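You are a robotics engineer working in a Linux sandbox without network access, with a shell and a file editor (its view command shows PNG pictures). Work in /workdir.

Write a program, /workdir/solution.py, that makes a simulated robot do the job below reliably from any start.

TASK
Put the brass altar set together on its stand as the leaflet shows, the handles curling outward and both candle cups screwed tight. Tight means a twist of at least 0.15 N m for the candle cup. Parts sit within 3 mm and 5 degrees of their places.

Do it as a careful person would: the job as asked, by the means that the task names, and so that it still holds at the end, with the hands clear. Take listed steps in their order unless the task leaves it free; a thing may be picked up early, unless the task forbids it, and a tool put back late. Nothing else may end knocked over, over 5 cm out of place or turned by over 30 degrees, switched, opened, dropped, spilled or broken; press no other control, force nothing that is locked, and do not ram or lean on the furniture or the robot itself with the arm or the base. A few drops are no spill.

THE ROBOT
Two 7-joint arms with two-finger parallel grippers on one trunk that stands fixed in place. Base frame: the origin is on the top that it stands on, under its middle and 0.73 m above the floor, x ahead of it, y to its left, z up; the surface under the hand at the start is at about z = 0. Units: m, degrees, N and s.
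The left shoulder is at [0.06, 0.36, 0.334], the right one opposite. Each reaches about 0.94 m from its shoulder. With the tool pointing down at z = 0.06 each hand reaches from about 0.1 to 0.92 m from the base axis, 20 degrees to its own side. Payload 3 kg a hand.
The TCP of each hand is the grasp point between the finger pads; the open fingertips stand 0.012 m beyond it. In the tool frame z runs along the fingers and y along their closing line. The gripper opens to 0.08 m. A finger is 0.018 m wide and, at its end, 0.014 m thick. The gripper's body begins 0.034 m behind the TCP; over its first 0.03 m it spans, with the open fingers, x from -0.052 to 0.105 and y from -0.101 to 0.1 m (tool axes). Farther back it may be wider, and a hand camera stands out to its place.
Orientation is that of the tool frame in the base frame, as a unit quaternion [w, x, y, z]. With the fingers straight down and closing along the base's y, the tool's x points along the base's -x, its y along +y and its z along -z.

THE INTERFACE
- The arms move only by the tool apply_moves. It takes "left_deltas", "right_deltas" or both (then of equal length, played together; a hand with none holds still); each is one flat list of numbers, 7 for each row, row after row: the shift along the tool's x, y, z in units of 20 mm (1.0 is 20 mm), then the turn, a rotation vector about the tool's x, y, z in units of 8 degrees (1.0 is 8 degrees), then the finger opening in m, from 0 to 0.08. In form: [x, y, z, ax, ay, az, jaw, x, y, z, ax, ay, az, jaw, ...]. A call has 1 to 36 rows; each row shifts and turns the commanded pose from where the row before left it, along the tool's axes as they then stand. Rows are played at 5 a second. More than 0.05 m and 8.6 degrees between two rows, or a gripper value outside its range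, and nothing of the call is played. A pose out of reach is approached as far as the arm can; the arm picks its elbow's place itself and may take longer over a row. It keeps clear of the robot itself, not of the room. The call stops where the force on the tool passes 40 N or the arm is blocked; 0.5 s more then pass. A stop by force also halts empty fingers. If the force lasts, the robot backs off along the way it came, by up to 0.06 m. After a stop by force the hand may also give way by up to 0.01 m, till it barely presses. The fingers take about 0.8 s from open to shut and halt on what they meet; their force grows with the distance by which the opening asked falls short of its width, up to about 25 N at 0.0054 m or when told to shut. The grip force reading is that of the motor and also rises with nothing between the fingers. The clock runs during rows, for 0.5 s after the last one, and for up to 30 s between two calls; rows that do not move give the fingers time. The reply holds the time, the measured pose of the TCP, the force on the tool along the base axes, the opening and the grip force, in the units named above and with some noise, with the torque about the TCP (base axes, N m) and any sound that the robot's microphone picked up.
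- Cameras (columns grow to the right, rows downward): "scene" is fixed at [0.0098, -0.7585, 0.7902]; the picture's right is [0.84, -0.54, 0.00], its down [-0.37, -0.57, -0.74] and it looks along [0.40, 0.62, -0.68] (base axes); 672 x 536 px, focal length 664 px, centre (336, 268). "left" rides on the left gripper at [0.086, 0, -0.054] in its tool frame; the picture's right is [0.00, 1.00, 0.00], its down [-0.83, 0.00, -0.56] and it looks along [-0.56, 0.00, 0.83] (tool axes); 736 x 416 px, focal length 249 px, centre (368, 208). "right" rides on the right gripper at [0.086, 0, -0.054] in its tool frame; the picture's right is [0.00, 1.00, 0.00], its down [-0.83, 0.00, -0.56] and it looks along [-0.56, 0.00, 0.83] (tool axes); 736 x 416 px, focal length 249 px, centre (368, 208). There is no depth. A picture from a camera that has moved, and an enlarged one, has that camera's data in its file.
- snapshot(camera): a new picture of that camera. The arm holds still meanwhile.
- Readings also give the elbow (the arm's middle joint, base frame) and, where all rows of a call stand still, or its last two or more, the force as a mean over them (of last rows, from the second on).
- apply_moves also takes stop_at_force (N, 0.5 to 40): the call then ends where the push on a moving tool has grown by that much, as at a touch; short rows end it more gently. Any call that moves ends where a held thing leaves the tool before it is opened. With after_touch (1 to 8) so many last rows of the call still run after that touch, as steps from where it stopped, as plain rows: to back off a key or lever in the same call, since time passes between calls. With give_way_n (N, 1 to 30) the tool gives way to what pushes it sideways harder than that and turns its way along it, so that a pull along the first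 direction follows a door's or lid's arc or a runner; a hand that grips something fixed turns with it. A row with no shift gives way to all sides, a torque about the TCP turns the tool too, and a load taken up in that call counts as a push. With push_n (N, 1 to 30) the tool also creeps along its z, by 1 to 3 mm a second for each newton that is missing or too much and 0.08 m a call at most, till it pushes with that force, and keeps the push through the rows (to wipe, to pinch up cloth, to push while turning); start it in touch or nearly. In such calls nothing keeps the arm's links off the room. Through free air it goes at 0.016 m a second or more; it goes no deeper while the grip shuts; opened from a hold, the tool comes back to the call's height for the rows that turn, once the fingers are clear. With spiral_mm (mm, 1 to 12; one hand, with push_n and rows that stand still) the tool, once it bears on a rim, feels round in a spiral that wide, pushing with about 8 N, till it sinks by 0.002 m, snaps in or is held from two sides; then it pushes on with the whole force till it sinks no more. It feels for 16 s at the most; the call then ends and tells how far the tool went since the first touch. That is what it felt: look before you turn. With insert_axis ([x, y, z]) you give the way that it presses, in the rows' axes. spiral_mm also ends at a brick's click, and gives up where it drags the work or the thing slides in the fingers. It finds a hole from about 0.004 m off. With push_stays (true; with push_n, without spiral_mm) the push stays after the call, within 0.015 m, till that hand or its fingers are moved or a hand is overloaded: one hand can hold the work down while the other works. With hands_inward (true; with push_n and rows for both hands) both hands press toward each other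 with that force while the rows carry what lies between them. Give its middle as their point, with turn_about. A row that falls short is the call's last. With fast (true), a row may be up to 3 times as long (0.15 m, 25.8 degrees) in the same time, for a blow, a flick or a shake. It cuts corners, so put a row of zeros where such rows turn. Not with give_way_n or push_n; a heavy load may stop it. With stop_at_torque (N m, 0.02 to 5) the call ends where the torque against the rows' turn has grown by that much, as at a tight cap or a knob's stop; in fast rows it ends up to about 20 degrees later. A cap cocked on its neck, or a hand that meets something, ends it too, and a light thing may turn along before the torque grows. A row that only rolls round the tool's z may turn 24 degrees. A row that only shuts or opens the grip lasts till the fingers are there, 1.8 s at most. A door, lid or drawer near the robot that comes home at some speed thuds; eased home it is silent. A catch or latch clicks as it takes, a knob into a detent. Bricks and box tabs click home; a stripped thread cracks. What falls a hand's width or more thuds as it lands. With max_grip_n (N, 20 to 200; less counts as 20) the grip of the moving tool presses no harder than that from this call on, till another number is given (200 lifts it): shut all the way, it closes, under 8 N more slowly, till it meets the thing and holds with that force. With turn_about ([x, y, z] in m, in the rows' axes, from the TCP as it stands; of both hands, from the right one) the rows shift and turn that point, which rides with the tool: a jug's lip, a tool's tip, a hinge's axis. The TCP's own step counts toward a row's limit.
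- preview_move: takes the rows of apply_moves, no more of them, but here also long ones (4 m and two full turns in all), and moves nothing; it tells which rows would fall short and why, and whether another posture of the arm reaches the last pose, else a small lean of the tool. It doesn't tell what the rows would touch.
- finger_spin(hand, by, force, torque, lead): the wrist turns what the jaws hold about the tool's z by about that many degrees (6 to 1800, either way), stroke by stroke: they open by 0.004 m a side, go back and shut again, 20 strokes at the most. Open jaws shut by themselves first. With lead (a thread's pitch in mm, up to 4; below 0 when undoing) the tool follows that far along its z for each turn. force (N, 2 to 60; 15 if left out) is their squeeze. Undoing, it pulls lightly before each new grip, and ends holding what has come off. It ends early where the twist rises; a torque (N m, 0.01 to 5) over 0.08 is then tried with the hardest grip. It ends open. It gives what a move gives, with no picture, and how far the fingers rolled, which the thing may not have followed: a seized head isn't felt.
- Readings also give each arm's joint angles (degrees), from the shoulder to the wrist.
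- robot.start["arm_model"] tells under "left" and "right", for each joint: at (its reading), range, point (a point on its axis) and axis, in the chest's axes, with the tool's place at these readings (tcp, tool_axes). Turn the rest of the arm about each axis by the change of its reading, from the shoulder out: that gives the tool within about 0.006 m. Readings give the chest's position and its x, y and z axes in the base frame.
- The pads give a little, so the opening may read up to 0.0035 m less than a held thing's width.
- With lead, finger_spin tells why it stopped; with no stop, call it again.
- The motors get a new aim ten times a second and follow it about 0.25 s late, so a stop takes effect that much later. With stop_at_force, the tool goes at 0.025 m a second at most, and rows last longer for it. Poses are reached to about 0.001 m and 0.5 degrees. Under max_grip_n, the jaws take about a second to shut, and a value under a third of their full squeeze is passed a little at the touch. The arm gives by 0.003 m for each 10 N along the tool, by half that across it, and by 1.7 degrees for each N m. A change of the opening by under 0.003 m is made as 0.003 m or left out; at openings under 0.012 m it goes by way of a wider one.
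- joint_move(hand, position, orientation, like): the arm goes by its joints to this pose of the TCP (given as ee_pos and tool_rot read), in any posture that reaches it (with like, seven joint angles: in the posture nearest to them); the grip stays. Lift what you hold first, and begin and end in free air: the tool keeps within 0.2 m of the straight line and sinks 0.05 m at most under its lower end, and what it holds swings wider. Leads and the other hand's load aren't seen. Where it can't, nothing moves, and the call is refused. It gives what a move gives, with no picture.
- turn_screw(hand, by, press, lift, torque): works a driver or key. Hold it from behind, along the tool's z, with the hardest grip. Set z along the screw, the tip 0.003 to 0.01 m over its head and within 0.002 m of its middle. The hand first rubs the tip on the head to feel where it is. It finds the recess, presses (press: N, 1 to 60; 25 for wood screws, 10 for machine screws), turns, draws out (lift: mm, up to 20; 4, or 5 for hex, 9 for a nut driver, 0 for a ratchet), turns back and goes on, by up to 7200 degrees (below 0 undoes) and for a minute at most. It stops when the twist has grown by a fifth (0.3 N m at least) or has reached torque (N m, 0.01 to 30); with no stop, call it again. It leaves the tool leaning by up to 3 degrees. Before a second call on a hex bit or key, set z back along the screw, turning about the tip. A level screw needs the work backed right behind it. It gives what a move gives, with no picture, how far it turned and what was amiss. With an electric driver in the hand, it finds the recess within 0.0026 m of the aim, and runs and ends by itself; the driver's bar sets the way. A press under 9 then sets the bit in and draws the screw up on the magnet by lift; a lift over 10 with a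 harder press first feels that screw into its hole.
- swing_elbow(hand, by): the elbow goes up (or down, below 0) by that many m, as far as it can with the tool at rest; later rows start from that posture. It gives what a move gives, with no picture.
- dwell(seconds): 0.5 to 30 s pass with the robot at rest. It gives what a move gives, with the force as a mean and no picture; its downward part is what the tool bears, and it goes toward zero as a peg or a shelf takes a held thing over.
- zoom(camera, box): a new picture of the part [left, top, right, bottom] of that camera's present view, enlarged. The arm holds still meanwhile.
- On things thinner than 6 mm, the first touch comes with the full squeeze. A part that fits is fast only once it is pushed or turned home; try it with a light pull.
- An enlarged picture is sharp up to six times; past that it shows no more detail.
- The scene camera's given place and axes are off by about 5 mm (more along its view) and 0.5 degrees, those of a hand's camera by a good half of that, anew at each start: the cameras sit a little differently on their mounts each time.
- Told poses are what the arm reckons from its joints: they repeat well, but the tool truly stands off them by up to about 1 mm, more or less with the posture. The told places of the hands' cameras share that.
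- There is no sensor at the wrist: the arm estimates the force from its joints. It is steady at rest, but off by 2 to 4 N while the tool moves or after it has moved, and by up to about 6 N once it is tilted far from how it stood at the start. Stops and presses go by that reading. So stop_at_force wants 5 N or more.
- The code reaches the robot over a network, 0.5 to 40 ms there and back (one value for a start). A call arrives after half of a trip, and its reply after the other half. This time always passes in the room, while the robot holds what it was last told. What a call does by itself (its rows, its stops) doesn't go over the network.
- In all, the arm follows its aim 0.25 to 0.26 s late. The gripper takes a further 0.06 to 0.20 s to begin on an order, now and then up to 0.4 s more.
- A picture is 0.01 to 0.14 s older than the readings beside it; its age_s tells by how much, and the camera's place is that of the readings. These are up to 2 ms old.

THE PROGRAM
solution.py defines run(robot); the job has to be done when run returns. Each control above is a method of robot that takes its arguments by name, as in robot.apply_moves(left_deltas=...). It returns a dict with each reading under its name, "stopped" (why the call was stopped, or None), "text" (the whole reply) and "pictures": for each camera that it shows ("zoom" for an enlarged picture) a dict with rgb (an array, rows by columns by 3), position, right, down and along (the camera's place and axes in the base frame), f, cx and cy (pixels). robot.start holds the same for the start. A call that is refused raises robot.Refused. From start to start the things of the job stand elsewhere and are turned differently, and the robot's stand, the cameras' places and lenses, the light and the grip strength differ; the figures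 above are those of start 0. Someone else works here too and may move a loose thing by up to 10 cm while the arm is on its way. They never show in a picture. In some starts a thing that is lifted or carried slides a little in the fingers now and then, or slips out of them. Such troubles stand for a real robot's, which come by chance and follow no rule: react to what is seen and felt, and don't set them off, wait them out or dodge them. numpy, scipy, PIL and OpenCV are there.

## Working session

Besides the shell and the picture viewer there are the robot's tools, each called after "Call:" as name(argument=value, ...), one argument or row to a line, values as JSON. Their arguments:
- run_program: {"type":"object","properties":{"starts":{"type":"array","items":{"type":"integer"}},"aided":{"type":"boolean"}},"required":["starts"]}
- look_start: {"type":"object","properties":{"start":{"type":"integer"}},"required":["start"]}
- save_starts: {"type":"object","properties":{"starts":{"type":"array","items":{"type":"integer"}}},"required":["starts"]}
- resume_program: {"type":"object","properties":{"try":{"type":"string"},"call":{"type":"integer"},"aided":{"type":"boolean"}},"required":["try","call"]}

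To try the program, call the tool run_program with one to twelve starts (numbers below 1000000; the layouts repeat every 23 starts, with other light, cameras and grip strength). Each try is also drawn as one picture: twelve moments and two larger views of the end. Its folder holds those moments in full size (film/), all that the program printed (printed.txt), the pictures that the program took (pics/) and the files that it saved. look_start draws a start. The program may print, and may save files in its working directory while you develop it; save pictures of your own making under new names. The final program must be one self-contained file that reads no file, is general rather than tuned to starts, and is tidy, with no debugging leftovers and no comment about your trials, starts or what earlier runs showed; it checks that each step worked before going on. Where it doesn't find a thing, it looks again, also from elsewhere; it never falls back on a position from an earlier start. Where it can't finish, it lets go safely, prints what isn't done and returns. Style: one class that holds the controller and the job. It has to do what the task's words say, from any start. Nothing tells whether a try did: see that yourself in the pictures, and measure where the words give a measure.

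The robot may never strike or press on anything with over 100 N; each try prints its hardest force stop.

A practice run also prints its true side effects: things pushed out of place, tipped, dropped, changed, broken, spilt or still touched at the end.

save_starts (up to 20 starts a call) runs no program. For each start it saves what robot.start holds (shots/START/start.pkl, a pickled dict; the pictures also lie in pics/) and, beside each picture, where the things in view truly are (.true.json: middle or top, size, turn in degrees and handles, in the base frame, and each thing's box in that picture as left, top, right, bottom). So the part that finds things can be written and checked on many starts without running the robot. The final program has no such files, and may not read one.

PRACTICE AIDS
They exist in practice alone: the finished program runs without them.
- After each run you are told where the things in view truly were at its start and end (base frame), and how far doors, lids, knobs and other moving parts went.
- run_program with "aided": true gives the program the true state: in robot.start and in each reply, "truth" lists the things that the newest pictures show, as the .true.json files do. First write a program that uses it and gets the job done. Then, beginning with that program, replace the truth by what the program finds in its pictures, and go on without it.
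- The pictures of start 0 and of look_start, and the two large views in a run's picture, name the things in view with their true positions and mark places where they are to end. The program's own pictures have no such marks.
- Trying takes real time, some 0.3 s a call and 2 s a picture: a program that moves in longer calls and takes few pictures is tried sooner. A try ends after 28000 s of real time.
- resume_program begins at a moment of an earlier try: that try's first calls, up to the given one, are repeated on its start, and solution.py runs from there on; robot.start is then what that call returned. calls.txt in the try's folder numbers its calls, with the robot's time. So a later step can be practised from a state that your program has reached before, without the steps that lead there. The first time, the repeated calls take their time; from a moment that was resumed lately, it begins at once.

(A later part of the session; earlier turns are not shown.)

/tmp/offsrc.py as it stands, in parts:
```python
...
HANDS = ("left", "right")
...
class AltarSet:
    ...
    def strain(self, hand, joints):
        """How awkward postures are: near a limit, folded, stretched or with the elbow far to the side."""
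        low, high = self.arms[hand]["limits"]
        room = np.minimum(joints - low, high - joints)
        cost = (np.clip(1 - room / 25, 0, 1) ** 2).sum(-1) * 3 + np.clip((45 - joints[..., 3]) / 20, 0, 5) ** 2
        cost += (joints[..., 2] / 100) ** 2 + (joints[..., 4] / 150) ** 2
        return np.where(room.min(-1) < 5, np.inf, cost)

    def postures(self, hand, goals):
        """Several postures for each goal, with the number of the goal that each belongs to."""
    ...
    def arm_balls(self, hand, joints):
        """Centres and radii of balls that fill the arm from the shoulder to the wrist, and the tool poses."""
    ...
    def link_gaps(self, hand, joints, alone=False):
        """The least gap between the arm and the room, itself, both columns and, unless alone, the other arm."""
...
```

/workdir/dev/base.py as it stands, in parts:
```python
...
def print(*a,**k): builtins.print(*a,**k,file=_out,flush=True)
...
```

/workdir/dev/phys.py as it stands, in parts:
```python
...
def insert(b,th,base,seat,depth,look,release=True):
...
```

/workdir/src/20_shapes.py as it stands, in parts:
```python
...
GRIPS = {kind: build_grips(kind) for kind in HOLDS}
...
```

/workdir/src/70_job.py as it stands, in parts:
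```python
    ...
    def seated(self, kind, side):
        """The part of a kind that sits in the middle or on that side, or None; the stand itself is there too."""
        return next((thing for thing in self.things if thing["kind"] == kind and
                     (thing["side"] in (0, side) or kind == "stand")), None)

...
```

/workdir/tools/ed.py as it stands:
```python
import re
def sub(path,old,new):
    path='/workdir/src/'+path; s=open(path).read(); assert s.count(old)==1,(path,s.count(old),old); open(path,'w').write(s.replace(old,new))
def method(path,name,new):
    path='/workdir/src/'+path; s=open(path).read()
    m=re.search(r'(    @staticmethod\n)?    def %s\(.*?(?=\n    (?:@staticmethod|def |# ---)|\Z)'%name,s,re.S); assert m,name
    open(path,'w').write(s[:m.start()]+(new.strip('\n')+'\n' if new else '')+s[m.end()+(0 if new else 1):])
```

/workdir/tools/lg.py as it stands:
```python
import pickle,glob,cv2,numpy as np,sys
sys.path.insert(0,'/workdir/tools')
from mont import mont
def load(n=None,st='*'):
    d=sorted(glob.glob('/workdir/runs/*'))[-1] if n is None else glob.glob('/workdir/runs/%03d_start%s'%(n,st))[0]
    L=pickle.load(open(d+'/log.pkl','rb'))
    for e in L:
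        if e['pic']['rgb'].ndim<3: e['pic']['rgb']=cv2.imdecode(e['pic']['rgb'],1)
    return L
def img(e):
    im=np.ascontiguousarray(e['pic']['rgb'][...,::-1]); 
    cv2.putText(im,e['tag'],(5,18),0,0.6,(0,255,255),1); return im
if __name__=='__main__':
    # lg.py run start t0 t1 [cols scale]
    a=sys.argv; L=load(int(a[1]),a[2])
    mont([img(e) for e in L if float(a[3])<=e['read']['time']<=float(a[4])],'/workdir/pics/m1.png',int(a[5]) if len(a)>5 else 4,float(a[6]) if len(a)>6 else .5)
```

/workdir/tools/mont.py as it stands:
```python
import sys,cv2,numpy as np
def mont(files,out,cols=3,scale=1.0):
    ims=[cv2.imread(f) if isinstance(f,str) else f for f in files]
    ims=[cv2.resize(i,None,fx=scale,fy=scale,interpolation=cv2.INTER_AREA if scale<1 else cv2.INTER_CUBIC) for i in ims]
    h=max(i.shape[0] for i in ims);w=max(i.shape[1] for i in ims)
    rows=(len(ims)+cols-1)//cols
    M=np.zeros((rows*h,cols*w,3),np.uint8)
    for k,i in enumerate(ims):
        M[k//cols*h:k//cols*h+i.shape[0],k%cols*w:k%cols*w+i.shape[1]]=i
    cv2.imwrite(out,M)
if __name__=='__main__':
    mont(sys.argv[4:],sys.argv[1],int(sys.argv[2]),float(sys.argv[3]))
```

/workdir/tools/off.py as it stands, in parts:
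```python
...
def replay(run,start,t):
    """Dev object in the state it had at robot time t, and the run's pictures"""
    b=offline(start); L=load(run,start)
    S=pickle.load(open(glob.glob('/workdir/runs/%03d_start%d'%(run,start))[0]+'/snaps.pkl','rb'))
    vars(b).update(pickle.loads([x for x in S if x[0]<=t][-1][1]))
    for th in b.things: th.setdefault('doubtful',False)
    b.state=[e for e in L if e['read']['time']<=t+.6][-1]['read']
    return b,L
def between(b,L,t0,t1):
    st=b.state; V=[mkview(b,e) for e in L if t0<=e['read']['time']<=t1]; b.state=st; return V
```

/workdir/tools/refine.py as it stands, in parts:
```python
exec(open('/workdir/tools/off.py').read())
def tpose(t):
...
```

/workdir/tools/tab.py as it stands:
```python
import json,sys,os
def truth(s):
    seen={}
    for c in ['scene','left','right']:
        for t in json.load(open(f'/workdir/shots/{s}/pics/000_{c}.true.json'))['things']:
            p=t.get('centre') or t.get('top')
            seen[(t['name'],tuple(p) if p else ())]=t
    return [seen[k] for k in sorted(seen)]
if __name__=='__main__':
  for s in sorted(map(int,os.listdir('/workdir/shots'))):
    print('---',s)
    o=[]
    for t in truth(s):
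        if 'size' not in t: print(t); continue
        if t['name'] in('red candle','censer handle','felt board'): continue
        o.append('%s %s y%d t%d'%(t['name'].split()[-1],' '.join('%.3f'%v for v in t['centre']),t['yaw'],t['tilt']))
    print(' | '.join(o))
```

Call:
run_program(
  starts=[0,1,5,8,21,15,3,11],
  aided=true,
)

```text
start 0: the program ran to its end; ended at 877 s after 585 calls; force stops 0; side effects: none; picture: runs/024_start0/film.png
truly, at the start (base frame, m): brass censer middle [0.631, 0.329, 0.042], turned 97.0 degrees; censer handle middle [0.45, 0.077, 0.049], turned 90.0 degrees; censer handle middle [0.45, -0.086, 0.049], turned -90.0 degrees; censer lid middle [0.284, -0.397, 0.04], turned 67.0 degrees; candlestick stem middle [0.295, 0.49, 0.015], turned 175.0 degrees; drip pan middle [0.255, 0.259, 0.021], turned 28.0 degrees; red candle middle [0.45, 0.155, 0.05], turned -90.0 degrees; candlestick stem middle [0.464, -0.512, 0.015], turned 0.0 degrees; drip pan middle [0.423, -0.371, 0.021], turned -177.0 degrees; red candle middle [0.45, -0.165, 0.05], turned -90.0 degrees; candle cup middle [0.399, 0.235, 0.026], turned 43.0 degrees; candle cup middle [0.503, -0.286, 0.026], turned 39.0 degrees; altar set leaflet middle [0.64, -0.005, 0.133], turned -90.0 degrees; rosewood stand middle [0.335, -0.005, 0.085], turned -90.0 degrees; felt board middle [0.375, -0.005, 0.014], turned -90.0 degrees
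truly, at the end (base frame, m): brass censer middle [0.335, -0.004, 0.081], turned -90.0 degrees; censer handle middle [0.335, 0.048, 0.13], turned 90.0 degrees; censer handle middle [0.335, -0.056, 0.13], turned -90.0 degrees; censer lid middle [0.335, -0.004, 0.152], turned 126.0 degrees; candlestick stem middle [0.334, 0.118, 0.097], turned -67.0 degrees; drip pan middle [0.334, 0.117, 0.139], turned 44.0 degrees; red candle middle [0.45, 0.155, 0.05], turned -90.0 degrees; candlestick stem middle [0.336, -0.127, 0.097], turned -121.0 degrees; drip pan middle [0.335, -0.128, 0.139], turned -177.0 degrees; red candle middle [0.45, -0.165, 0.05], turned -90.0 degrees; candle cup middle [0.335, 0.117, 0.164], turned -13.0 degrees; candle cup middle [0.503, -0.286, 0.026], turned 39.0 degrees; lime middle [0.23, 0.68, 0.111], turned -80.0 degrees; kumquat middle [0.31, 0.68, 0.105], turned -93.0 degrees; sponge middle [0.25, 0.77, 0.106]
truly, parts that move: herb spinner crank turns from 0 (shut) to 360 (open) degrees: -0 at the start, -0 to -0 on the way, -0 at the end
Not done: right cup, left candle, right candle

start 1: the program ran to its end; ended at 2706 s after 1752 calls; force stops 0; side effects: none; picture: runs/024_start1/film.png
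truly, at the start (base frame, m): brass censer middle [0.618, 0.36, 0.042], turned -113.0 degrees; censer handle middle [0.45, 0.176, 0.049], turned 90.0 degrees; censer handle middle [0.45, 0.013, 0.049], turned -90.0 degrees; censer lid middle [0.31, -0.148, 0.04], turned -54.0 degrees; candlestick stem middle [0.343, 0.299, 0.045], turned 64.0 degrees; drip pan middle [0.291, 0.387, 0.021], turned -136.0 degrees; red candle middle [0.45, 0.255, 0.05], turned -90.0 degrees; candlestick stem middle [0.41, -0.393, 0.015], turned -1.0 degrees; drip pan middle [0.383, -0.24, 0.021], turned -104.0 degrees; red candle middle [0.45, -0.065, 0.05], turned -90.0 degrees; candle cup middle [0.419, 0.4, 0.026], turned 4.0 degrees; candle cup middle [0.438, -0.364, 0.014], turned -152.0 degrees; altar set leaflet middle [0.643, 0.083, 0.133], turned -90.0 degrees; felt board middle [0.375, 0.095, 0.014], turned -90.0 degrees; rosewood stand middle [0.335, 0.095, 0.085], turned -90.0 degrees
truly, at the end (base frame, m): brass censer middle [0.618, 0.36, 0.042], turned -113.0 degrees; censer handle middle [0.45, 0.176, 0.049], turned 90.0 degrees; censer handle middle [0.45, 0.013, 0.049], turned -90.0 degrees; censer lid middle [0.31, -0.148, 0.04], turned -54.0 degrees; candlestick stem middle [0.343, 0.299, 0.045], turned 64.0 degrees; drip pan middle [0.291, 0.387, 0.021], turned -136.0 degrees; red candle middle [0.45, 0.255, 0.05], turned -90.0 degrees; candlestick stem middle [0.41, -0.393, 0.015], turned -1.0 degrees; drip pan middle [0.383, -0.24, 0.021], turned -104.0 degrees; red candle middle [0.45, -0.065, 0.05], turned -90.0 degrees; candle cup middle [0.419, 0.4, 0.026], turned 4.0 degrees; candle cup middle [0.438, -0.364, 0.014], turned -152.0 degrees; herb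 spinner crank middle [0.503, 0.835, 0.248], turned to -0.0 degrees (shut 0.0, open 360.0); lime middle [0.23, 0.78, 0.111], turned -80.0 degrees; kumquat middle [0.31, 0.78, 0.105], turned -93.0 degrees
truly, parts that move: herb spinner crank turns from 0 (shut) to 360 (open) degrees: -0 at the start, -0 to -0 on the way, -0 at the end
Not done: censer, left handle, right handle, lid, left stem, right stem, left pan, right pan, left cup, right cup, left candle, right candle

start 5: the program ran to its end; ended at 217 s after 131 calls; force stops 0; side effects: none; picture: runs/024_start5/film.png
truly, at the start (base frame, m): brass censer middle [0.672, 0.336, 0.042], turned 70.0 degrees; censer handle middle [0.45, 0.126, 0.049], turned 90.0 degrees; censer handle middle [0.45, -0.037, 0.049], turned -90.0 degrees; censer lid middle [0.343, -0.175, 0.04], turned -24.0 degrees; candlestick stem middle [0.349, 0.293, 0.045], turned -137.0 degrees; drip pan middle [0.285, 0.423, 0.021], turned -140.0 degrees; red candle middle [0.45, 0.205, 0.05], turned -90.0 degrees; candlestick stem middle [0.483, -0.184, 0.045], turned 122.0 degrees; drip pan middle [0.403, -0.314, 0.021], turned 123.0 degrees; red candle middle [0.45, -0.115, 0.05], turned -90.0 degrees; candle cup middle [0.464, 0.458, 0.026], turned 68.0 degrees; candle cup middle [0.484, -0.346, 0.026], turned -85.0 degrees; altar set leaflet middle [0.64, 0.045, 0.133], turned -90.0 degrees; rosewood stand middle [0.335, 0.045, 0.085], turned -90.0 degrees; felt board middle [0.375, 0.045, 0.014], turned -90.0 degrees
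truly, at the end (base frame, m): brass censer middle [0.672, 0.336, 0.042], turned 70.0 degrees; censer handle middle [0.45, 0.126, 0.049], turned 90.0 degrees; censer handle middle [0.45, -0.037, 0.049], turned -90.0 degrees; censer lid middle [0.343, -0.175, 0.04], turned -24.0 degrees; candlestick stem middle [0.349, 0.293, 0.045], turned -137.0 degrees; drip pan middle [0.285, 0.423, 0.021], turned -140.0 degrees; red candle middle [0.45, 0.205, 0.05], turned -90.0 degrees; candlestick stem middle [0.483, -0.184, 0.045], turned 122.0 degrees; drip pan middle [0.403, -0.314, 0.021], turned 123.0 degrees; red candle middle [0.45, -0.115, 0.05], turned -90.0 degrees; candle cup middle [0.464, 0.458, 0.026], turned 68.0 degrees; candle cup middle [0.484, -0.346, 0.026], turned -85.0 degrees
Not done: censer, left handle, right handle, lid, left stem, right stem, left pan, right pan, left cup, right cup, left candle, right candle

start 8: the program ran to its end; ended at 225 s after 143 calls; force stops 0; side effects: none; picture: runs/024_start8/film.png
truly, at the start (base frame, m): brass censer middle [0.369, 0.686, 0.042], turned 140.0 degrees; censer handle middle [0.4, 0.226, 0.049], turned 90.0 degrees; censer handle middle [0.4, 0.063, 0.049], turned -90.0 degrees; candlestick stem middle [0.188, 0.461, 0.045], turned 78.0 degrees; drip pan middle [0.222, 0.376, 0.021], turned -89.0 degrees; red candle middle [0.4, 0.305, 0.05], turned -90.0 degrees; candlestick stem middle [0.317, -0.157, 0.045], turned -141.0 degrees; drip pan middle [0.455, -0.226, 0.022], turned 54.0 degrees; red candle middle [0.4, -0.015, 0.05], turned -90.0 degrees; candle cup middle [0.415, 0.521, 0.026], turned -85.0 degrees; candle cup middle [0.365, -0.256, 0.026], turned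 18.0 degrees; altar set leaflet middle [0.593, 0.115, 0.133], turned -90.0 degrees; herb spinner crank middle [0.453, 0.885, 0.248], turned to -0.0 degrees (shut 0.0, open 360.0); felt board middle [0.325, 0.145, 0.014], turned -90.0 degrees; rosewood stand middle [0.285, 0.145, 0.085], turned -90.0 degrees
truly, at the end (base frame, m): brass censer middle [0.369, 0.686, 0.042], turned 140.0 degrees; censer handle middle [0.4, 0.226, 0.049], turned 90.0 degrees; censer handle middle [0.4, 0.063, 0.049], turned -90.0 degrees; censer lid middle [0.188, -0.108, 0.04], turned 156.0 degrees; candlestick stem middle [0.188, 0.461, 0.045], turned 78.0 degrees; drip pan middle [0.222, 0.376, 0.021], turned -89.0 degrees; red candle middle [0.4, 0.305, 0.05], turned -90.0 degrees; candlestick stem middle [0.317, -0.157, 0.045], turned -141.0 degrees; drip pan middle [0.455, -0.226, 0.022], turned 54.0 degrees; red candle middle [0.4, -0.015, 0.05], turned -90.0 degrees; candle cup middle [0.415, 0.521, 0.026], turned -85.0 degrees; candle cup middle [0.365, -0.256, 0.026], turned 18.0 degrees
truly, parts that move: herb spinner crank turns from 0 (shut) to 360 (open) degrees: -0 at the start, -0 to -0 on the way, -0 at the end
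Not done: censer, left handle, right handle, lid, left stem, right stem, left pan, right pan, left cup, right cup, left candle, right candle

start 21: the program ran to its end; ended at 1161 s after 747 calls; force stops 1, the hardest at 40 N; side effects: none; picture: runs/024_start21/film.png
truly, at the start (base frame, m): brass censer middle [0.628, 0.518, 0.042], turned 111.0 degrees; censer handle middle [0.45, 0.226, 0.049], turned 90.0 degrees; censer handle middle [0.45, 0.063, 0.049], turned -90.0 degrees; censer lid middle [0.326, -0.15, 0.04], turned 167.0 degrees; candlestick stem middle [0.294, 0.353, 0.045], turned -94.0 degrees; drip pan middle [0.25, 0.439, 0.021], turned -120.0 degrees; red candle middle [0.45, 0.305, 0.05], turned -90.0 degrees; candlestick stem middle [0.482, -0.215, 0.045], turned 81.0 degrees; drip pan middle [0.459, -0.293, 0.017], turned 71.0 degrees; red candle middle [0.45, -0.015, 0.05], turned -90.0 degrees; candle cup middle [0.456, 0.603, 0.018], turned 95.0 degrees; candle cup middle [0.39, -0.147, 0.026], turned 88.0 degrees; altar set leaflet middle [0.64, 0.145, 0.133], turned -90.0 degrees; rosewood stand middle [0.335, 0.145, 0.085], turned -90.0 degrees; felt board middle [0.375, 0.145, 0.014], turned -90.0 degrees
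truly, at the end (base frame, m): brass censer middle [0.335, 0.144, 0.081], turned -91.0 degrees; censer handle middle [0.335, 0.197, 0.13], turned 89.0 degrees; censer handle middle [0.334, 0.092, 0.13], turned -90.0 degrees; censer lid middle [0.334, 0.145, 0.152], turned -178.0 degrees; candlestick stem middle [0.335, 0.267, 0.097], turned -128.0 degrees; drip pan middle [0.335, 0.267, 0.139], turned -119.0 degrees; red candle middle [0.335, 0.266, 0.201], turned -60.0 degrees; candlestick stem middle [0.336, 0.022, 0.097], turned 85.0 degrees; drip pan middle [0.335, 0.023, 0.139], turned -166.0 degrees; red candle middle [0.335, 0.023, 0.201], turned -90.0 degrees; candle cup middle [0.335, 0.267, 0.164], turned -120.0 degrees; candle cup middle [0.335, 0.023, 0.164], turned -18.0 degrees; herb spinner crank middle [0.503, 0.885, 0.248], turned to -0.0 degrees (shut 0.0, open 360.0); lime middle [0.23, 0.83, 0.111], turned -80.0 degrees; kumquat middle [0.31, 0.83, 0.105], turned -93.0 degrees
truly, parts that move: herb spinner crank turns from 0 (shut) to 360 (open) degrees: -0 at the start, -0 to -0 on the way, -0 at the end
The altar set is assembled.

start 15: the program ran to its end; ended at 1294 s after 865 calls; force stops 0; side effects: none; picture: runs/024_start15/film.png
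truly, at the start (base frame, m): brass censer middle [0.485, 0.385, 0.064], turned 70.0 degrees; censer handle middle [0.45, 0.126, 0.049], turned 90.0 degrees; censer handle middle [0.45, -0.037, 0.049], turned -90.0 degrees; censer lid middle [0.31, -0.402, 0.034], turned 139.0 degrees; candlestick stem middle [0.254, 0.399, 0.045], turned 32.0 degrees; drip pan middle [0.266, 0.333, 0.021], turned -84.0 degrees; red candle middle [0.45, 0.205, 0.05], turned -90.0 degrees; candlestick stem middle [0.359, -0.226, 0.045], turned -38.0 degrees; drip pan middle [0.447, -0.349, 0.021], turned -2.0 degrees; red candle middle [0.45, -0.115, 0.05], turned -90.0 degrees; candle cup middle [0.37, 0.434, 0.026], turned 171.0 degrees; candle cup middle [0.379, -0.284, 0.026], turned -114.0 degrees; altar set leaflet middle [0.642, 0.027, 0.133], turned -90.0 degrees; felt board middle [0.375, 0.045, 0.014], turned -90.0 degrees; rosewood stand middle [0.335, 0.045, 0.085], turned -90.0 degrees
truly, at the end (base frame, m): brass censer middle [0.334, 0.044, 0.081], turned -90.0 degrees; censer handle middle [0.334, 0.096, 0.13], turned 90.0 degrees; censer handle middle [0.334, -0.008, 0.13], turned -90.0 degrees; censer lid middle [0.333, 0.044, 0.152], turned -105.0 degrees; candlestick stem middle [0.335, 0.167, 0.097], turned -105.0 degrees; drip pan middle [0.335, 0.166, 0.139], turned -54.0 degrees; red candle middle [0.335, 0.167, 0.201], turned -105.0 degrees; candlestick stem middle [0.335, -0.077, 0.097], turned -37.0 degrees; drip pan middle [0.334, -0.078, 0.139], turned 43.0 degrees; red candle middle [0.335, -0.077, 0.201], turned -85.0 degrees; candle cup middle [0.335, 0.167, 0.164], turned -14.0 degrees; candle cup middle [0.334, -0.077, 0.164], turned -24.0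 degrees
The altar set is assembled.

start 3: the program ran to its end; ended at 766 s after 598 calls; force stops 0; side effects: none; picture: runs/024_start3/film.png
truly, at the start (base frame, m): brass censer middle [0.374, 0.522, 0.064], turned -158.0 degrees; censer handle middle [0.4, 0.226, 0.049], turned 90.0 degrees; censer handle middle [0.4, 0.063, 0.049], turned -90.0 degrees; censer lid middle [0.219, -0.101, 0.04], turned 70.0 degrees; candlestick stem middle [0.216, 0.373, 0.045], turned -78.0 degrees; drip pan middle [0.242, 0.509, 0.021], turned -84.0 degrees; red candle middle [0.4, 0.305, 0.05], turned -90.0 degrees; candlestick stem middle [0.403, -0.251, 0.045], turned 43.0 degrees; drip pan middle [0.426, -0.13, 0.021], turned -80.0 degrees; red candle middle [0.4, -0.015, 0.05], turned -90.0 degrees; candle cup middle [0.344, 0.4, 0.026], turned -49.0 degrees; candle cup middle [0.454, -0.191, 0.026], turned -24.0 degrees; altar set leaflet middle [0.592, 0.127, 0.133], turned -90.0 degrees; felt board middle [0.325, 0.145, 0.014], turned -90.0 degrees; rosewood stand middle [0.285, 0.145, 0.085], turned -90.0 degrees; herb spinner crank middle [0.453, 0.885, 0.248], turned to -0.0 degrees (shut 0.0, open 360.0)
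truly, at the end (base frame, m): brass censer middle [0.285, 0.145, 0.081], turned -92.0 degrees; censer handle middle [0.286, 0.197, 0.13], turned 89.0 degrees; censer handle middle [0.283, 0.092, 0.13], turned -92.0 degrees; censer lid middle [0.285, 0.145, 0.152], turned 39.0 degrees; candlestick stem middle [0.286, 0.267, 0.097], turned -84.0 degrees; drip pan middle [0.285, 0.267, 0.139], turned -103.0 degrees; red candle middle [0.4, 0.305, 0.05], turned -90.0 degrees; candlestick stem middle [0.285, 0.023, 0.097], turned -165.0 degrees; drip pan middle [0.285, 0.023, 0.139], turned -51.0 degrees; red candle middle [0.4, -0.015, 0.05], turned -90.0 degrees; candle cup middle [0.285, 0.267, 0.168], turned 15.0 degrees; candle cup middle [0.453, -0.195, 0.026], turned -114.0 degrees; herb spinner crank middle [0.453, 0.885, 0.248], turned to -0.0 degrees (shut 0.0, open 360.0); kumquat middle [0.26, 0.83, 0.105], turned -93.0 degrees
truly, parts that move: herb spinner crank turns from 0 (shut) to 360 (open) degrees: -0 at the start, -0 to -0 on the way, -0 at the end
Not done: left cup, right cup, left candle, right candle

start 11: the program ran to its end; ended at 1214 s after 763 calls; force stops 0; side effects: none; picture: runs/024_start11/film.png
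truly, at the start (base frame, m): brass censer middle [0.393, 0.342, 0.064], turned -153.0 degrees; censer handle middle [0.45, 0.176, 0.049], turned 90.0 degrees; censer handle middle [0.45, 0.013, 0.049], turned -90.0 degrees; censer lid middle [0.295, -0.125, 0.04], turned 65.0 degrees; candlestick stem middle [0.248, 0.279, 0.045], turned 154.0 degrees; drip pan middle [0.314, 0.535, 0.017], turned 51.0 degrees; red candle middle [0.45, 0.255, 0.05], turned -90.0 degrees; candlestick stem middle [0.397, -0.156, 0.045], turned 30.0 degrees; drip pan middle [0.467, -0.228, 0.021], turned 180.0 degrees; red candle middle [0.45, -0.065, 0.05], turned -90.0 degrees; candle cup middle [0.477, 0.47, 0.026], turned 63.0 degrees; candle cup middle [0.462, -0.132, 0.026], turned -142.0 degrees; altar set leaflet middle [0.64, 0.095, 0.133], turned -90.0 degrees; rosewood stand middle [0.335, 0.095, 0.085], turned -90.0 degrees; felt board middle [0.375, 0.095, 0.014], turned -90.0 degrees
truly, at the end (base frame, m): brass censer middle [0.335, 0.094, 0.081], turned -90.0 degrees; censer handle middle [0.335, 0.146, 0.13], turned 90.0 degrees; censer handle middle [0.335, 0.042, 0.13], turned -90.0 degrees; censer lid middle [0.334, 0.094, 0.152], turned 80.0 degrees; candlestick stem middle [0.335, 0.218, 0.097], turned 176.0 degrees; drip pan middle [0.336, 0.217, 0.139], turned 70.0 degrees; red candle middle [0.335, 0.217, 0.201], turned -90.0 degrees; candlestick stem middle [0.335, -0.027, 0.097], turned 39.0 degrees; drip pan middle [0.335, -0.027, 0.139], turned 165.0 degrees; red candle middle [0.335, -0.027, 0.201], turned -75.0 degrees; candle cup middle [0.335, 0.217, 0.164], turned 46.0 degrees; candle cup middle [0.335, -0.027, 0.164], turned 121.0 degrees
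The altar set is assembled.
```

```bash
cd /workdir
echo "--- 0"; tail -12 runs/024_start0/out.txt | cut -c1-200; echo "--- 1"; awk '/======= censer/{f=1} f' runs/024_start1/out.txt | head -14 | cut -c1-200;  echo "--- 5"; awk '/======= censer/{f=1} f' runs/024_start5/out.txt | head -8| cut -c1-200; echo "--- 8"; awk '/======= censer/{f=1} f' runs/024_start8/out.txt | head -8| cut -c1-200; echo "--- 3"; awk '/======= cup/{f=1} f' runs/024_start3/out.txt | head -30| cut -c1-200
```

```text
--- 0
[725 1090] measure cup 0.85 65 [-1.215 -0.513  0.376] 0.1
[725 1090] seat cup 1 [-1.24  -0.521  0.376] lean 0.1
[736 1098] approach cup right 0 open 0.0465 cost 0.0
[738 1100] measure cup 0.83 72 [1.172 1.164 0.356] 0.0
[743 1105] at grip None [ 0.231  0.325 -0.214]
[805 1222] spun 1020.0  fingers rolled: 1020.0 strokes: 7 right [0.334 0.118 0.175] F [-0.7, 0.6, 0.7] w 0.0416 q [ 52  13   8 127  -3  40 108] 
[828 1260] spun 64.0  fingers rolled: 64.0 strokes: 3 stopped: the twist at the wrist rose to the torque asked for right [0.335 0.117 0.174] F [-0.7, 1.2, 1.0] w 0.0416 q [ 38  14  22 127  -8  39  11]
[835 1266] measure cup 0.82 185 [-0.286  0.096 -0.666] 0.4
[835 1266] ======= cup -1
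[848 1277] inspect cup [ 0.503 -0.286  0.025] 3 cup 0.89 0.89 [ 0.492 -0.271  0.025] lean 90.4 cup90 1075/0.89 cup91 1075/0.89 cup91 1075/0.89
[861 1288] inspect cup [ 0.503 -0.285  0.025] 3 cup 0.88 0.91 [ 0.492 -0.271  0.025] lean 88.7 cup89 1151/0.88 cup89 1151/0.88 cup89 1151/0.88
TRUTH [('censer', [0.335, -0.004, 0.081], 0), ('handle', [0.335, 0.048, 0.13], 0), ('handle', [0.335, -0.056, 0.13], 0), ('lid', [0.335, -0.004, 0.152], 0), ('stem', [0.334, 0.118, 0.097], 0), ('pan',
--- 1
[432 691] ======= censer 0
[476 725] inspect handle [0.45  0.012 0.048] 3 handle 0.88 0.82 [0.449 0.019 0.014] lean 0.5 handle0 496/0.88 handle1 496/0.88 handle7 324/0.80
[496 742] inspect handle [0.45  0.177 0.048] 3 handle 0.93 0.82 [0.45  0.169 0.014] lean 0.6 handle1 560/0.93 handle1 558/0.93 handle1 558/0.93
[513 759] inspect handle [ 0.411 -0.393  0.013] 3 handle 0.55 0.71 [ 0.416 -0.427  0.013] lean 88.0 handle88 111/0.55 handle89 116/0.47 handle97 90/0.38
[528 773] inspect handle [ 0.411 -0.393  0.013] 3 handle 0.45 0.79 [ 0.401 -0.428  0.016] lean 87.8 handle88 137/0.45 handle83 138/0.43 handle97 136/0.42
[544 792] inspect handle [ 0.411 -0.394  0.011] 6 handle 0.54 0.77 [ 0.403 -0.428  0.012] lean 82.7 handle83 222/0.54 handle83 211/0.50 handle92 214/0.46
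[565 811] inspect cup [0.419 0.399 0.025] 3 cup 0.75 0.91 [0.436 0.393 0.025] lean 90.8 cup91 1177/0.75 cup91 1177/0.75 cup91 1178/0.74
[585 828] inspect cup [ 0.438 -0.364  0.014] 3 cup 0.90 0.93 [ 0.429 -0.348  0.014] lean 89.1 cup89 1158/0.90 cup89 1158/0.90 cup89 1158/0.89
[599 843] inspect cup [ 0.41  -0.378  0.016] 3 cup 0.98 0.94 [ 0.409 -0.396  0.016] lean 91.7 cup92 201/0.98 cup92 201/0.98 cup92 201/0.96
[637 875] spot [ 0.407 -0.421  0.027] stem 0.00 0.00 5 stem2 -4856/0.00
[656 893] inspect stem [ 0.372 -0.392  0.033] 3 stem 0.01 0.00 [ 0.373 -0.389 -0.001] lean 8.3 stem8 -2216/0.01 censer0 -9998/0.00
[673 911] inspect handle [0.45  0.012 0.048] 3 handle 0.96 0.81 [0.449 0.019 0.014] lean 0.7 handle1 522/0.96 handle1 522/0.96 handle1 523/0.95
[692 931] inspect handle [0.45  0.177 0.049] 3 handle 0.78 0.73 [0.444 0.17  0.015] lean 5.6 handle6 394/0.78 handle5 398/0.76 handle5 397/0.76
[707 947] inspect handle [ 0.411 -0.392  0.014] 3 handle 0.57 0.72 [ 0.417 -0.428  0.013] lean 85.4 handle85 112/0.57 handle88 109/0.52 handle99 91/0.43
--- 5
[149 339] ======= censer 0
[175 368] inspect censer [0.673 0.335 0.041] 3 censer 0.75 0.94 [0.63  0.359 0.057] lean 108.8 censer109 5358/0.75 censer109 5355/0.75 censer109 5355/0.75
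[196 396] inspect censer [0.673 0.335 0.041] 3 censer 0.74 0.94 [0.63  0.359 0.058] lean 109.0 censer109 5078/0.74 censer109 5078/0.74 censer109 5078/0.74
TRUTH [('censer', [0.672, 0.336, 0.042], 109), ('handle', [0.45, 0.126, 0.049], 0), ('handle', [0.45, -0.037, 0.049], 0), ('lid', [0.343, -0.175, 0.04], 0), ('stem', [0.349, 0.293, 0.045], 0), ('pan',
--- 8
[171 369] ======= censer 0
[190 395] inspect censer [0.371 0.687 0.041] 3 censer 0.81 0.95 [0.344 0.646 0.058] lean 108.9 censer109 4524/0.81 censer109 4524/0.81 censer109 4524/0.81
[206 421] inspect censer [0.37  0.687 0.041] 3 censer 0.80 0.95 [0.344 0.646 0.058] lean 109.0 censer109 4475/0.80 censer109 4476/0.80 censer109 4475/0.80
TRUTH [('censer', [0.369, 0.686, 0.042], 109), ('handle', [0.4, 0.226, 0.049], 0), ('handle', [0.4, 0.063, 0.049], 0), ('lid', [0.188, -0.108, 0.04], 0), ('stem', [0.188, 0.461, 0.045], 0), ('pan', [0
--- 3
[695 995] ======= cup 1
[716 1015] inspect cup [0.344 0.401 0.026] 3 cup 0.89 0.91 [0.353 0.385 0.025] lean 89.4 cup89 1158/0.89 cup89 1158/0.89 cup89 1157/0.88
[716 1023] plan cup True 1 7.4 7.4
[716 1027] plan cup True 4 7.4 7.4
[726 1034] approach cup left 1090 open 0.0385 cost 3.8
[727 1035] measure cup 0.70 167 [-0.205  0.062  0.197] 0.1
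[733 1040] at grip None [-0.023  0.49   0.171]
[736 1045] lifted left [0.337 0.406 0.094] F [0.0, -0.6, -2.4] w 0.0267 q [ 12  -6 -24 168   8  31 -69] 
[736 1046] in hand cup 0.78 92 foot [ 0.374 -0.032  0.088] [-0.    -0.01   0.005] w 0.0267
[736 1046] carry 0.5
[742 1057] in hand cup 1.00 51 foot [ 0.068  0.014 -0.005] [-0.001 -0.002  0.   ] w 0.0267
[742 1057] measure stand 0.96 47 [ 0.003 -0.088  0.028] 0.0
[746 1064] pressed [ 0.2 -0.1  1.5] miss [0.6 0.1 0.6] left [0.291 0.273 0.176] F [1.8, -2.2, 0.4] w 0.0267 q [-11  19   0 144  35 104  10] stopped in row 5 (left hand): the force on the tool changed 
[749 1068] measure cup 0.81 94 [-0.372 -0.469  0.584] 0.0
[749 1068] seat cup 1 [-0.371 -0.472  0.584] lean 0.0
[749 1069] measure cup 0.81 94 [-0.303 -0.41   0.517] 0.0
[749 1069] seat cup 1 [-0.305 -0.412  0.517] lean 0.0
[749 1070] measure cup 0.81 94 [-0.261 -0.432  0.515] 0.0
[749 1070] seat cup 1 [-0.261 -0.437  0.515] lean 0.0
[749 1071] measure cup 0.81 94 [-0.332 -0.394  0.527] 0.0
[749 1071] seat cup 1 [-0.334 -0.397  0.527] lean 0.0
[749 1072] measure cup 0.81 94 [-0.308 -0.408  0.522] 0.0
[749 1072] seat cup 1 [-0.309 -0.412  0.522] lean 0.0
[749 1073] measure cup 0.80 94 [-0.307 -0.406  0.52 ] 0.0
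[749 1073] seat cup 1 [-0.309 -0.409  0.52 ] lean 0.0
[749 1074] measure cup 0.81 94 [-0.306 -0.395  0.516] 0.0
[749 1074] seat cup 1 [-0.308 -0.399  0.516] lean 0.0
TRUTH [('censer', [0.285, 0.145, 0.081], 0), ('handle', [0.286, 0.197, 0.13], 0), ('handle', [0.283, 0.092, 0.13], 0), ('lid', [0.285, 0.145, 0.152], 0), ('stem', [0.286, 0.267, 0.097], 0), ('pan', [0
```

```bash
cd /workdir && python3 - <<'E'
import sys; sys.path.insert(0,'tools')
from lg import *
ims=[]
for s,t0,t1 in ((0,850,862),(5,180,197),(8,194,207),(1,500,514)):
    ims+=[img(e) for e in load(24,s) if t0<=e['read']['time']<=t1 and e['pic']['f']>300][:3]
mont(ims,'pics/m1.png',3,.6)
E
```

```text
(no output)
```

View /workdir/pics/m1.png

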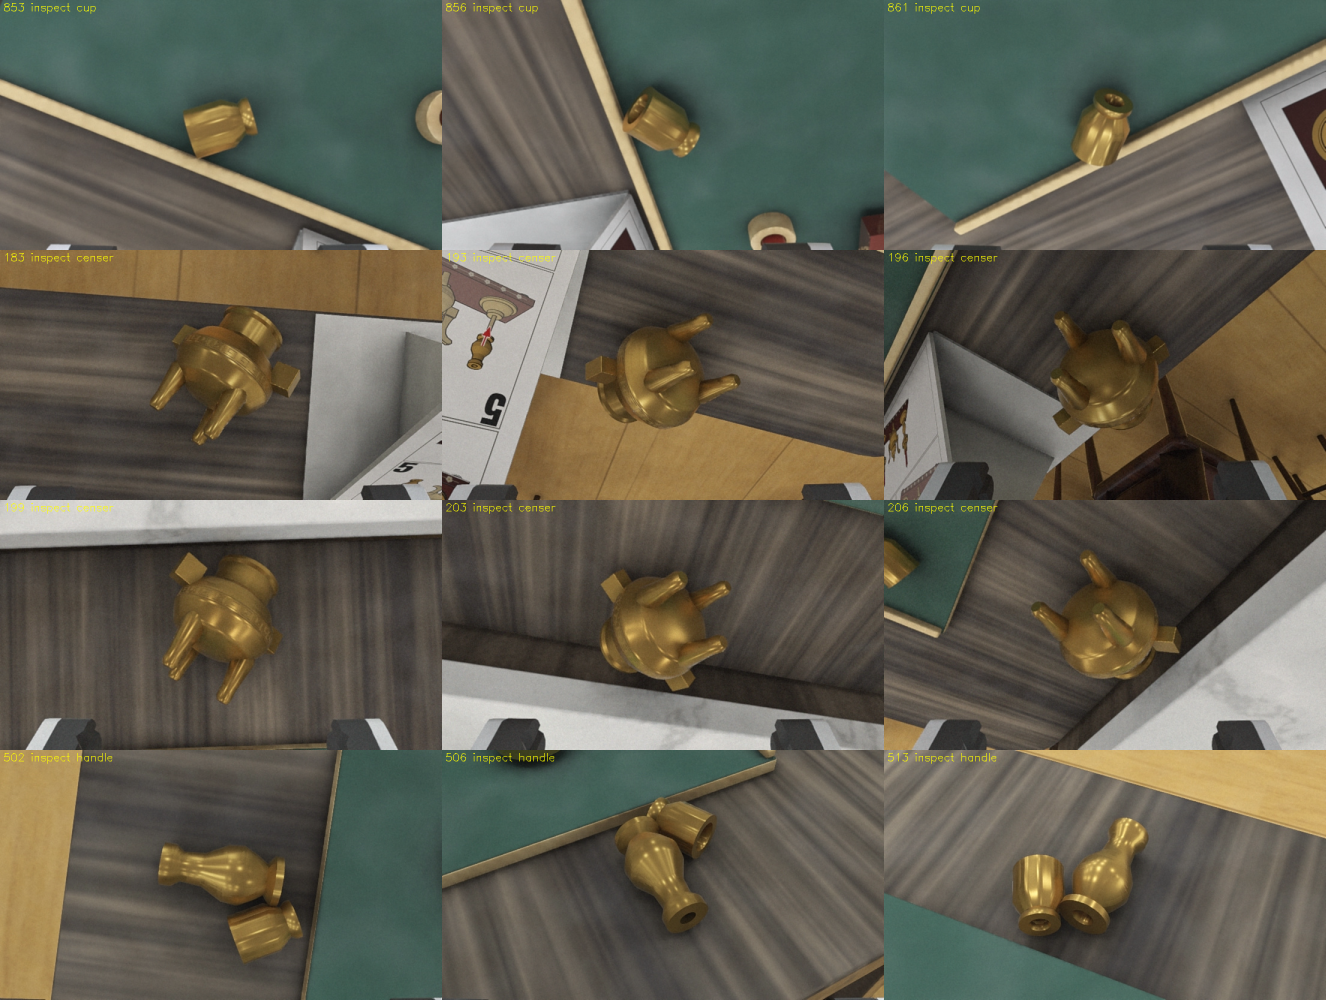

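```bash
cd /workdir && cat > /tmp/t29.py <<'E'
exec(open('/workdir/tools/off.py').read())
import collections
print(collections.Counter(tuple(t['centre'][:2]) for s in range(23) for t in {x['name']:x for x in truth(s)}.values() if 'stand' in t['name']))
b,L=replay(24,3,749.5)
cup=b.seated('cup',1); g=GRIPS['cup']; i=np.flatnonzero(g['styles']==0); tools=cup['pose']@g['tools'][i]
for h in HANDS:
    ix,J=b.postures(h,tools); print(h,len(ix))
    if len(ix):
        gp=b.link_gaps(h,J,alone=True); o=np.argsort(-gp)[:6]
        c,r,_=b.arm_balls(h,J[o]); sh=b.arms[HANDS[h=='left']]['points'][1]
        for k,j in enumerate(o): print('  %.3f strain %.1f'%(gp[j],b.strain(h,J[j])),J[j].round(0),(np.linalg.norm(c[k]-sh,axis=1)-r).round(3)[4:])
print(b.arms['left']['limits'])
E
python3 /tmp/t29.py; sed -n 1,30p runs/024_start1/out.txt | cut -c1-170
```

```text
Counter({(0.335, -0.005): 9, (0.335, 0.095): 5, (0.335, 0.145): 3, (0.285, 0.145): 2, (0.335, 0.045): 2, (0.285, 0.095): 1})
left 0
right 130
  0.014 strain 1.4 [  40.   35.   35.   99.  -24.   54. -200.] [0.552 0.509 0.462 0.395 0.373 0.3   0.29  0.227 0.17 ]
  0.014 strain 1.9 [  46.   33.   28.   99.  -19.   52. -203.] [0.545 0.501 0.453 0.387 0.367 0.292 0.288 0.223 0.164]
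  0.007 strain 1.6 [ 46.  33.  28.  99. -19.  52. 112.] [0.546 0.501 0.454 0.387 0.367 0.292 0.288 0.223 0.164]
  0.003 strain 0.7 [ 57.  31.  15.  99. -10.  51. 106.] [0.534 0.488 0.438 0.372 0.357 0.277 0.283 0.216 0.153]
  0.003 strain 0.0 [ 58.  31.  15.  99. -10.  51.  46.] [0.534 0.487 0.438 0.372 0.356 0.277 0.283 0.216 0.153]
  0.003 strain 0.0 [ 58.  31.  15.  99. -10.  51.  31.] [0.534 0.487 0.438 0.372 0.356 0.277 0.283 0.216 0.153]
[[-164.  -99. -164.    6. -164.  -33. -209.]
 [ 164.   99.  164.  174.  164.  179.  119.]]
[53 44] calibrated right 5 0.89 [0.335 0.094 0.011] [1.49  0.035 1.697]
[105 81] calibrated left 5 0.90 [0.335 0.094 0.012] [-2.963 -0.435  1.096]
[119 96] spot [0.45  0.254 0.045] candle 0.75 0.64 5 candle0 764/0.75
[119 99] spot [ 0.45  -0.066  0.044] candle 0.74 0.68 5 candle0 1142/0.74
[119 117] spot [0.637 0.353 0.027] censer 0.69 0.90 3 censer110 6479/0.69 censer110 6490/0.69 censer110 6493/0.69
[119 147] spot [ 0.419 -0.381  0.019] stem 0.24 0.82 5 stem87 3109/0.24 stem88 3119/0.22 stem89 3108/0.21
[119 167] spot [0.291 0.387 0.021] pan 0.64 0.92 5 pan3 5792/0.64 pan177 4957/0.66 lid3 5196/0.54
[119 185] spot [ 0.383 -0.242  0.022] pan 0.66 0.90 5 pan3 5355/0.66 lid2 4648/0.52 pan176 4578/0.47
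[119 203] spot [ 0.31  -0.149  0.022] lid 0.52 0.86 5 lid2 4923/0.52 pan9 4197/0.41 pan31 3824/0.37
[119 225] spot [0.343 0.299 0.032] stem 0.75 0.85 5 stem1 3357/0.75 cup7 2505/0.47 cup174 1995/0.51
[119 248] spot [0.418 0.401 0.022] cup 0.62 0.83 5 cup91 1945/0.62 cup91 1946/0.61 cup93 1800/0.48
[119 273] spot [ 0.408 -0.421  0.018] handle 0.30 0.78 5 handle85 439/0.30 handle91 427/0.31 handle98 371/0.34
[119 293] spot [0.45  0.02  0.041] handle 0.69 0.74 5 handle0 1051/0.69 handle1 1050/0.68 handle1 1045/0.69
[119 309] spot [0.451 0.169 0.043] handle 0.71 0.69 5 handle0 711/0.71 handle0 705/0.71
[119 321] spot [ 0.45  -0.374  0.018] cup 0.32 0.86 5 cup68 175/0.32 cup87 153/0.34 cup85 152/0.31
[119 325] spot [ 0.405 -0.369  0.004] cup 0.43 0.64 3 cup101 38/0.43 cup99 39/0.41 cup95 34/0.39
[168 368] inspect stem [ 0.42  -0.38   0.016] 3 cup 0.79 0.93 [ 0.429 -0.348  0.014] lean 88.8 cup89 1119/0.79 cup89 1116/0.79 cup95 1079/0.38
[182 387] inspect handle [ 0.409 -0.398  0.014] 3 handle 0.35 0.90 [ 0.402 -0.427  0.017] lean 88.3 handle88 344/0.35 handle91 339/0.36 handle80 335/0.34
[198 413] inspect handle [ 0.409 -0.392  0.014] 6 handle 0.32 0.95 [ 0.431 -0.358  0.009] lean 88.6 handle89 697/0.32 handle84 709/0.31 handle86 708/0.30
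[211 436] inspect handle [ 0.421 -0.392  0.014] 6 handle 0.33 0.89 [ 0.403 -0.428  0.013] lean 87.5 handle88 791/0.33 handle83 764/0.32 handle84 761/0.32
[228 457] inspect cup [ 0.431 -0.374  0.014] 3 handle 0.45 0.67 [ 0.416 -0.429  0.02 ] lean 99.0 handle99 89/0.45 handle93 91/0.43 handle96 92/0.39
[243 478] inspect cup [ 0.411 -0.394  0.012] 6 handle 0.51 0.86 [ 0.429 -0.359  0.008] lean 86.7 handle87 164/0.51 handle92 164/0.45 handle90 154/0.47
[265 502] inspect handle [0.45  0.012 0.048] 3 handle 0.96 0.82 [0.45  0.019 0.014] lean 0.4 handle0 532/0.96 handle0 531/0.95 handle0 532/0.95
[281 521] inspect handle [0.45  0.177 0.048] 3 handle 0.96 0.83 [0.45  0.169 0.014] lean 0.7 handle1 612/0.96 handle1 613/0.95 handle1 613/0.95
[299 543] inspect handle [ 0.408 -0.393  0.013] 3 handle 0.42 0.84 [ 0.403 -0.427  0.014] lean 84.9 handle85 133/0.42 handle84 127/0.45 handle83 126/0.45
[316 567] inspect handle [ 0.409 -0.392  0.013] 6 cup 0.70 0.78 [ 0.409 -0.396  0.016] lean 91.6 cup92 173/0.70 cup92 173/0.70 handle84 208/0.46
[334 588] inspect handle [ 0.42  -0.392  0.014] 3 handle 0.35 0.95 [ 0.43  -0.358  0.009] lean 86.6 handle87 345/0.35 handle83 349/0.33 handle91 335/0.35
[351 612] inspect handle [ 0.42  -0.392  0.014] 6 handle 0.32 0.95 [ 0.43  -0.358  0.01 ] lean 87.6 handle88 719/0.32 handle87 716/0.32 handle84 726/0.31
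[363 631] inspect handle [ 0.42  -0.392  0.014] 6 handle 0.40 0.87 [ 0.416 -0.428  0.015] lean 92.2 handle92 728/0.40 handle84 672/0.35 handle87 652/0.36
[388 651] inspect cup [0.419 0.399 0.025] 3 cup 0.75 0.91 [0.436 0.393 0.025] lean 91.2 cup91 1175/0.75 cup91 1176/0.75 cup91 1176/0.75
```

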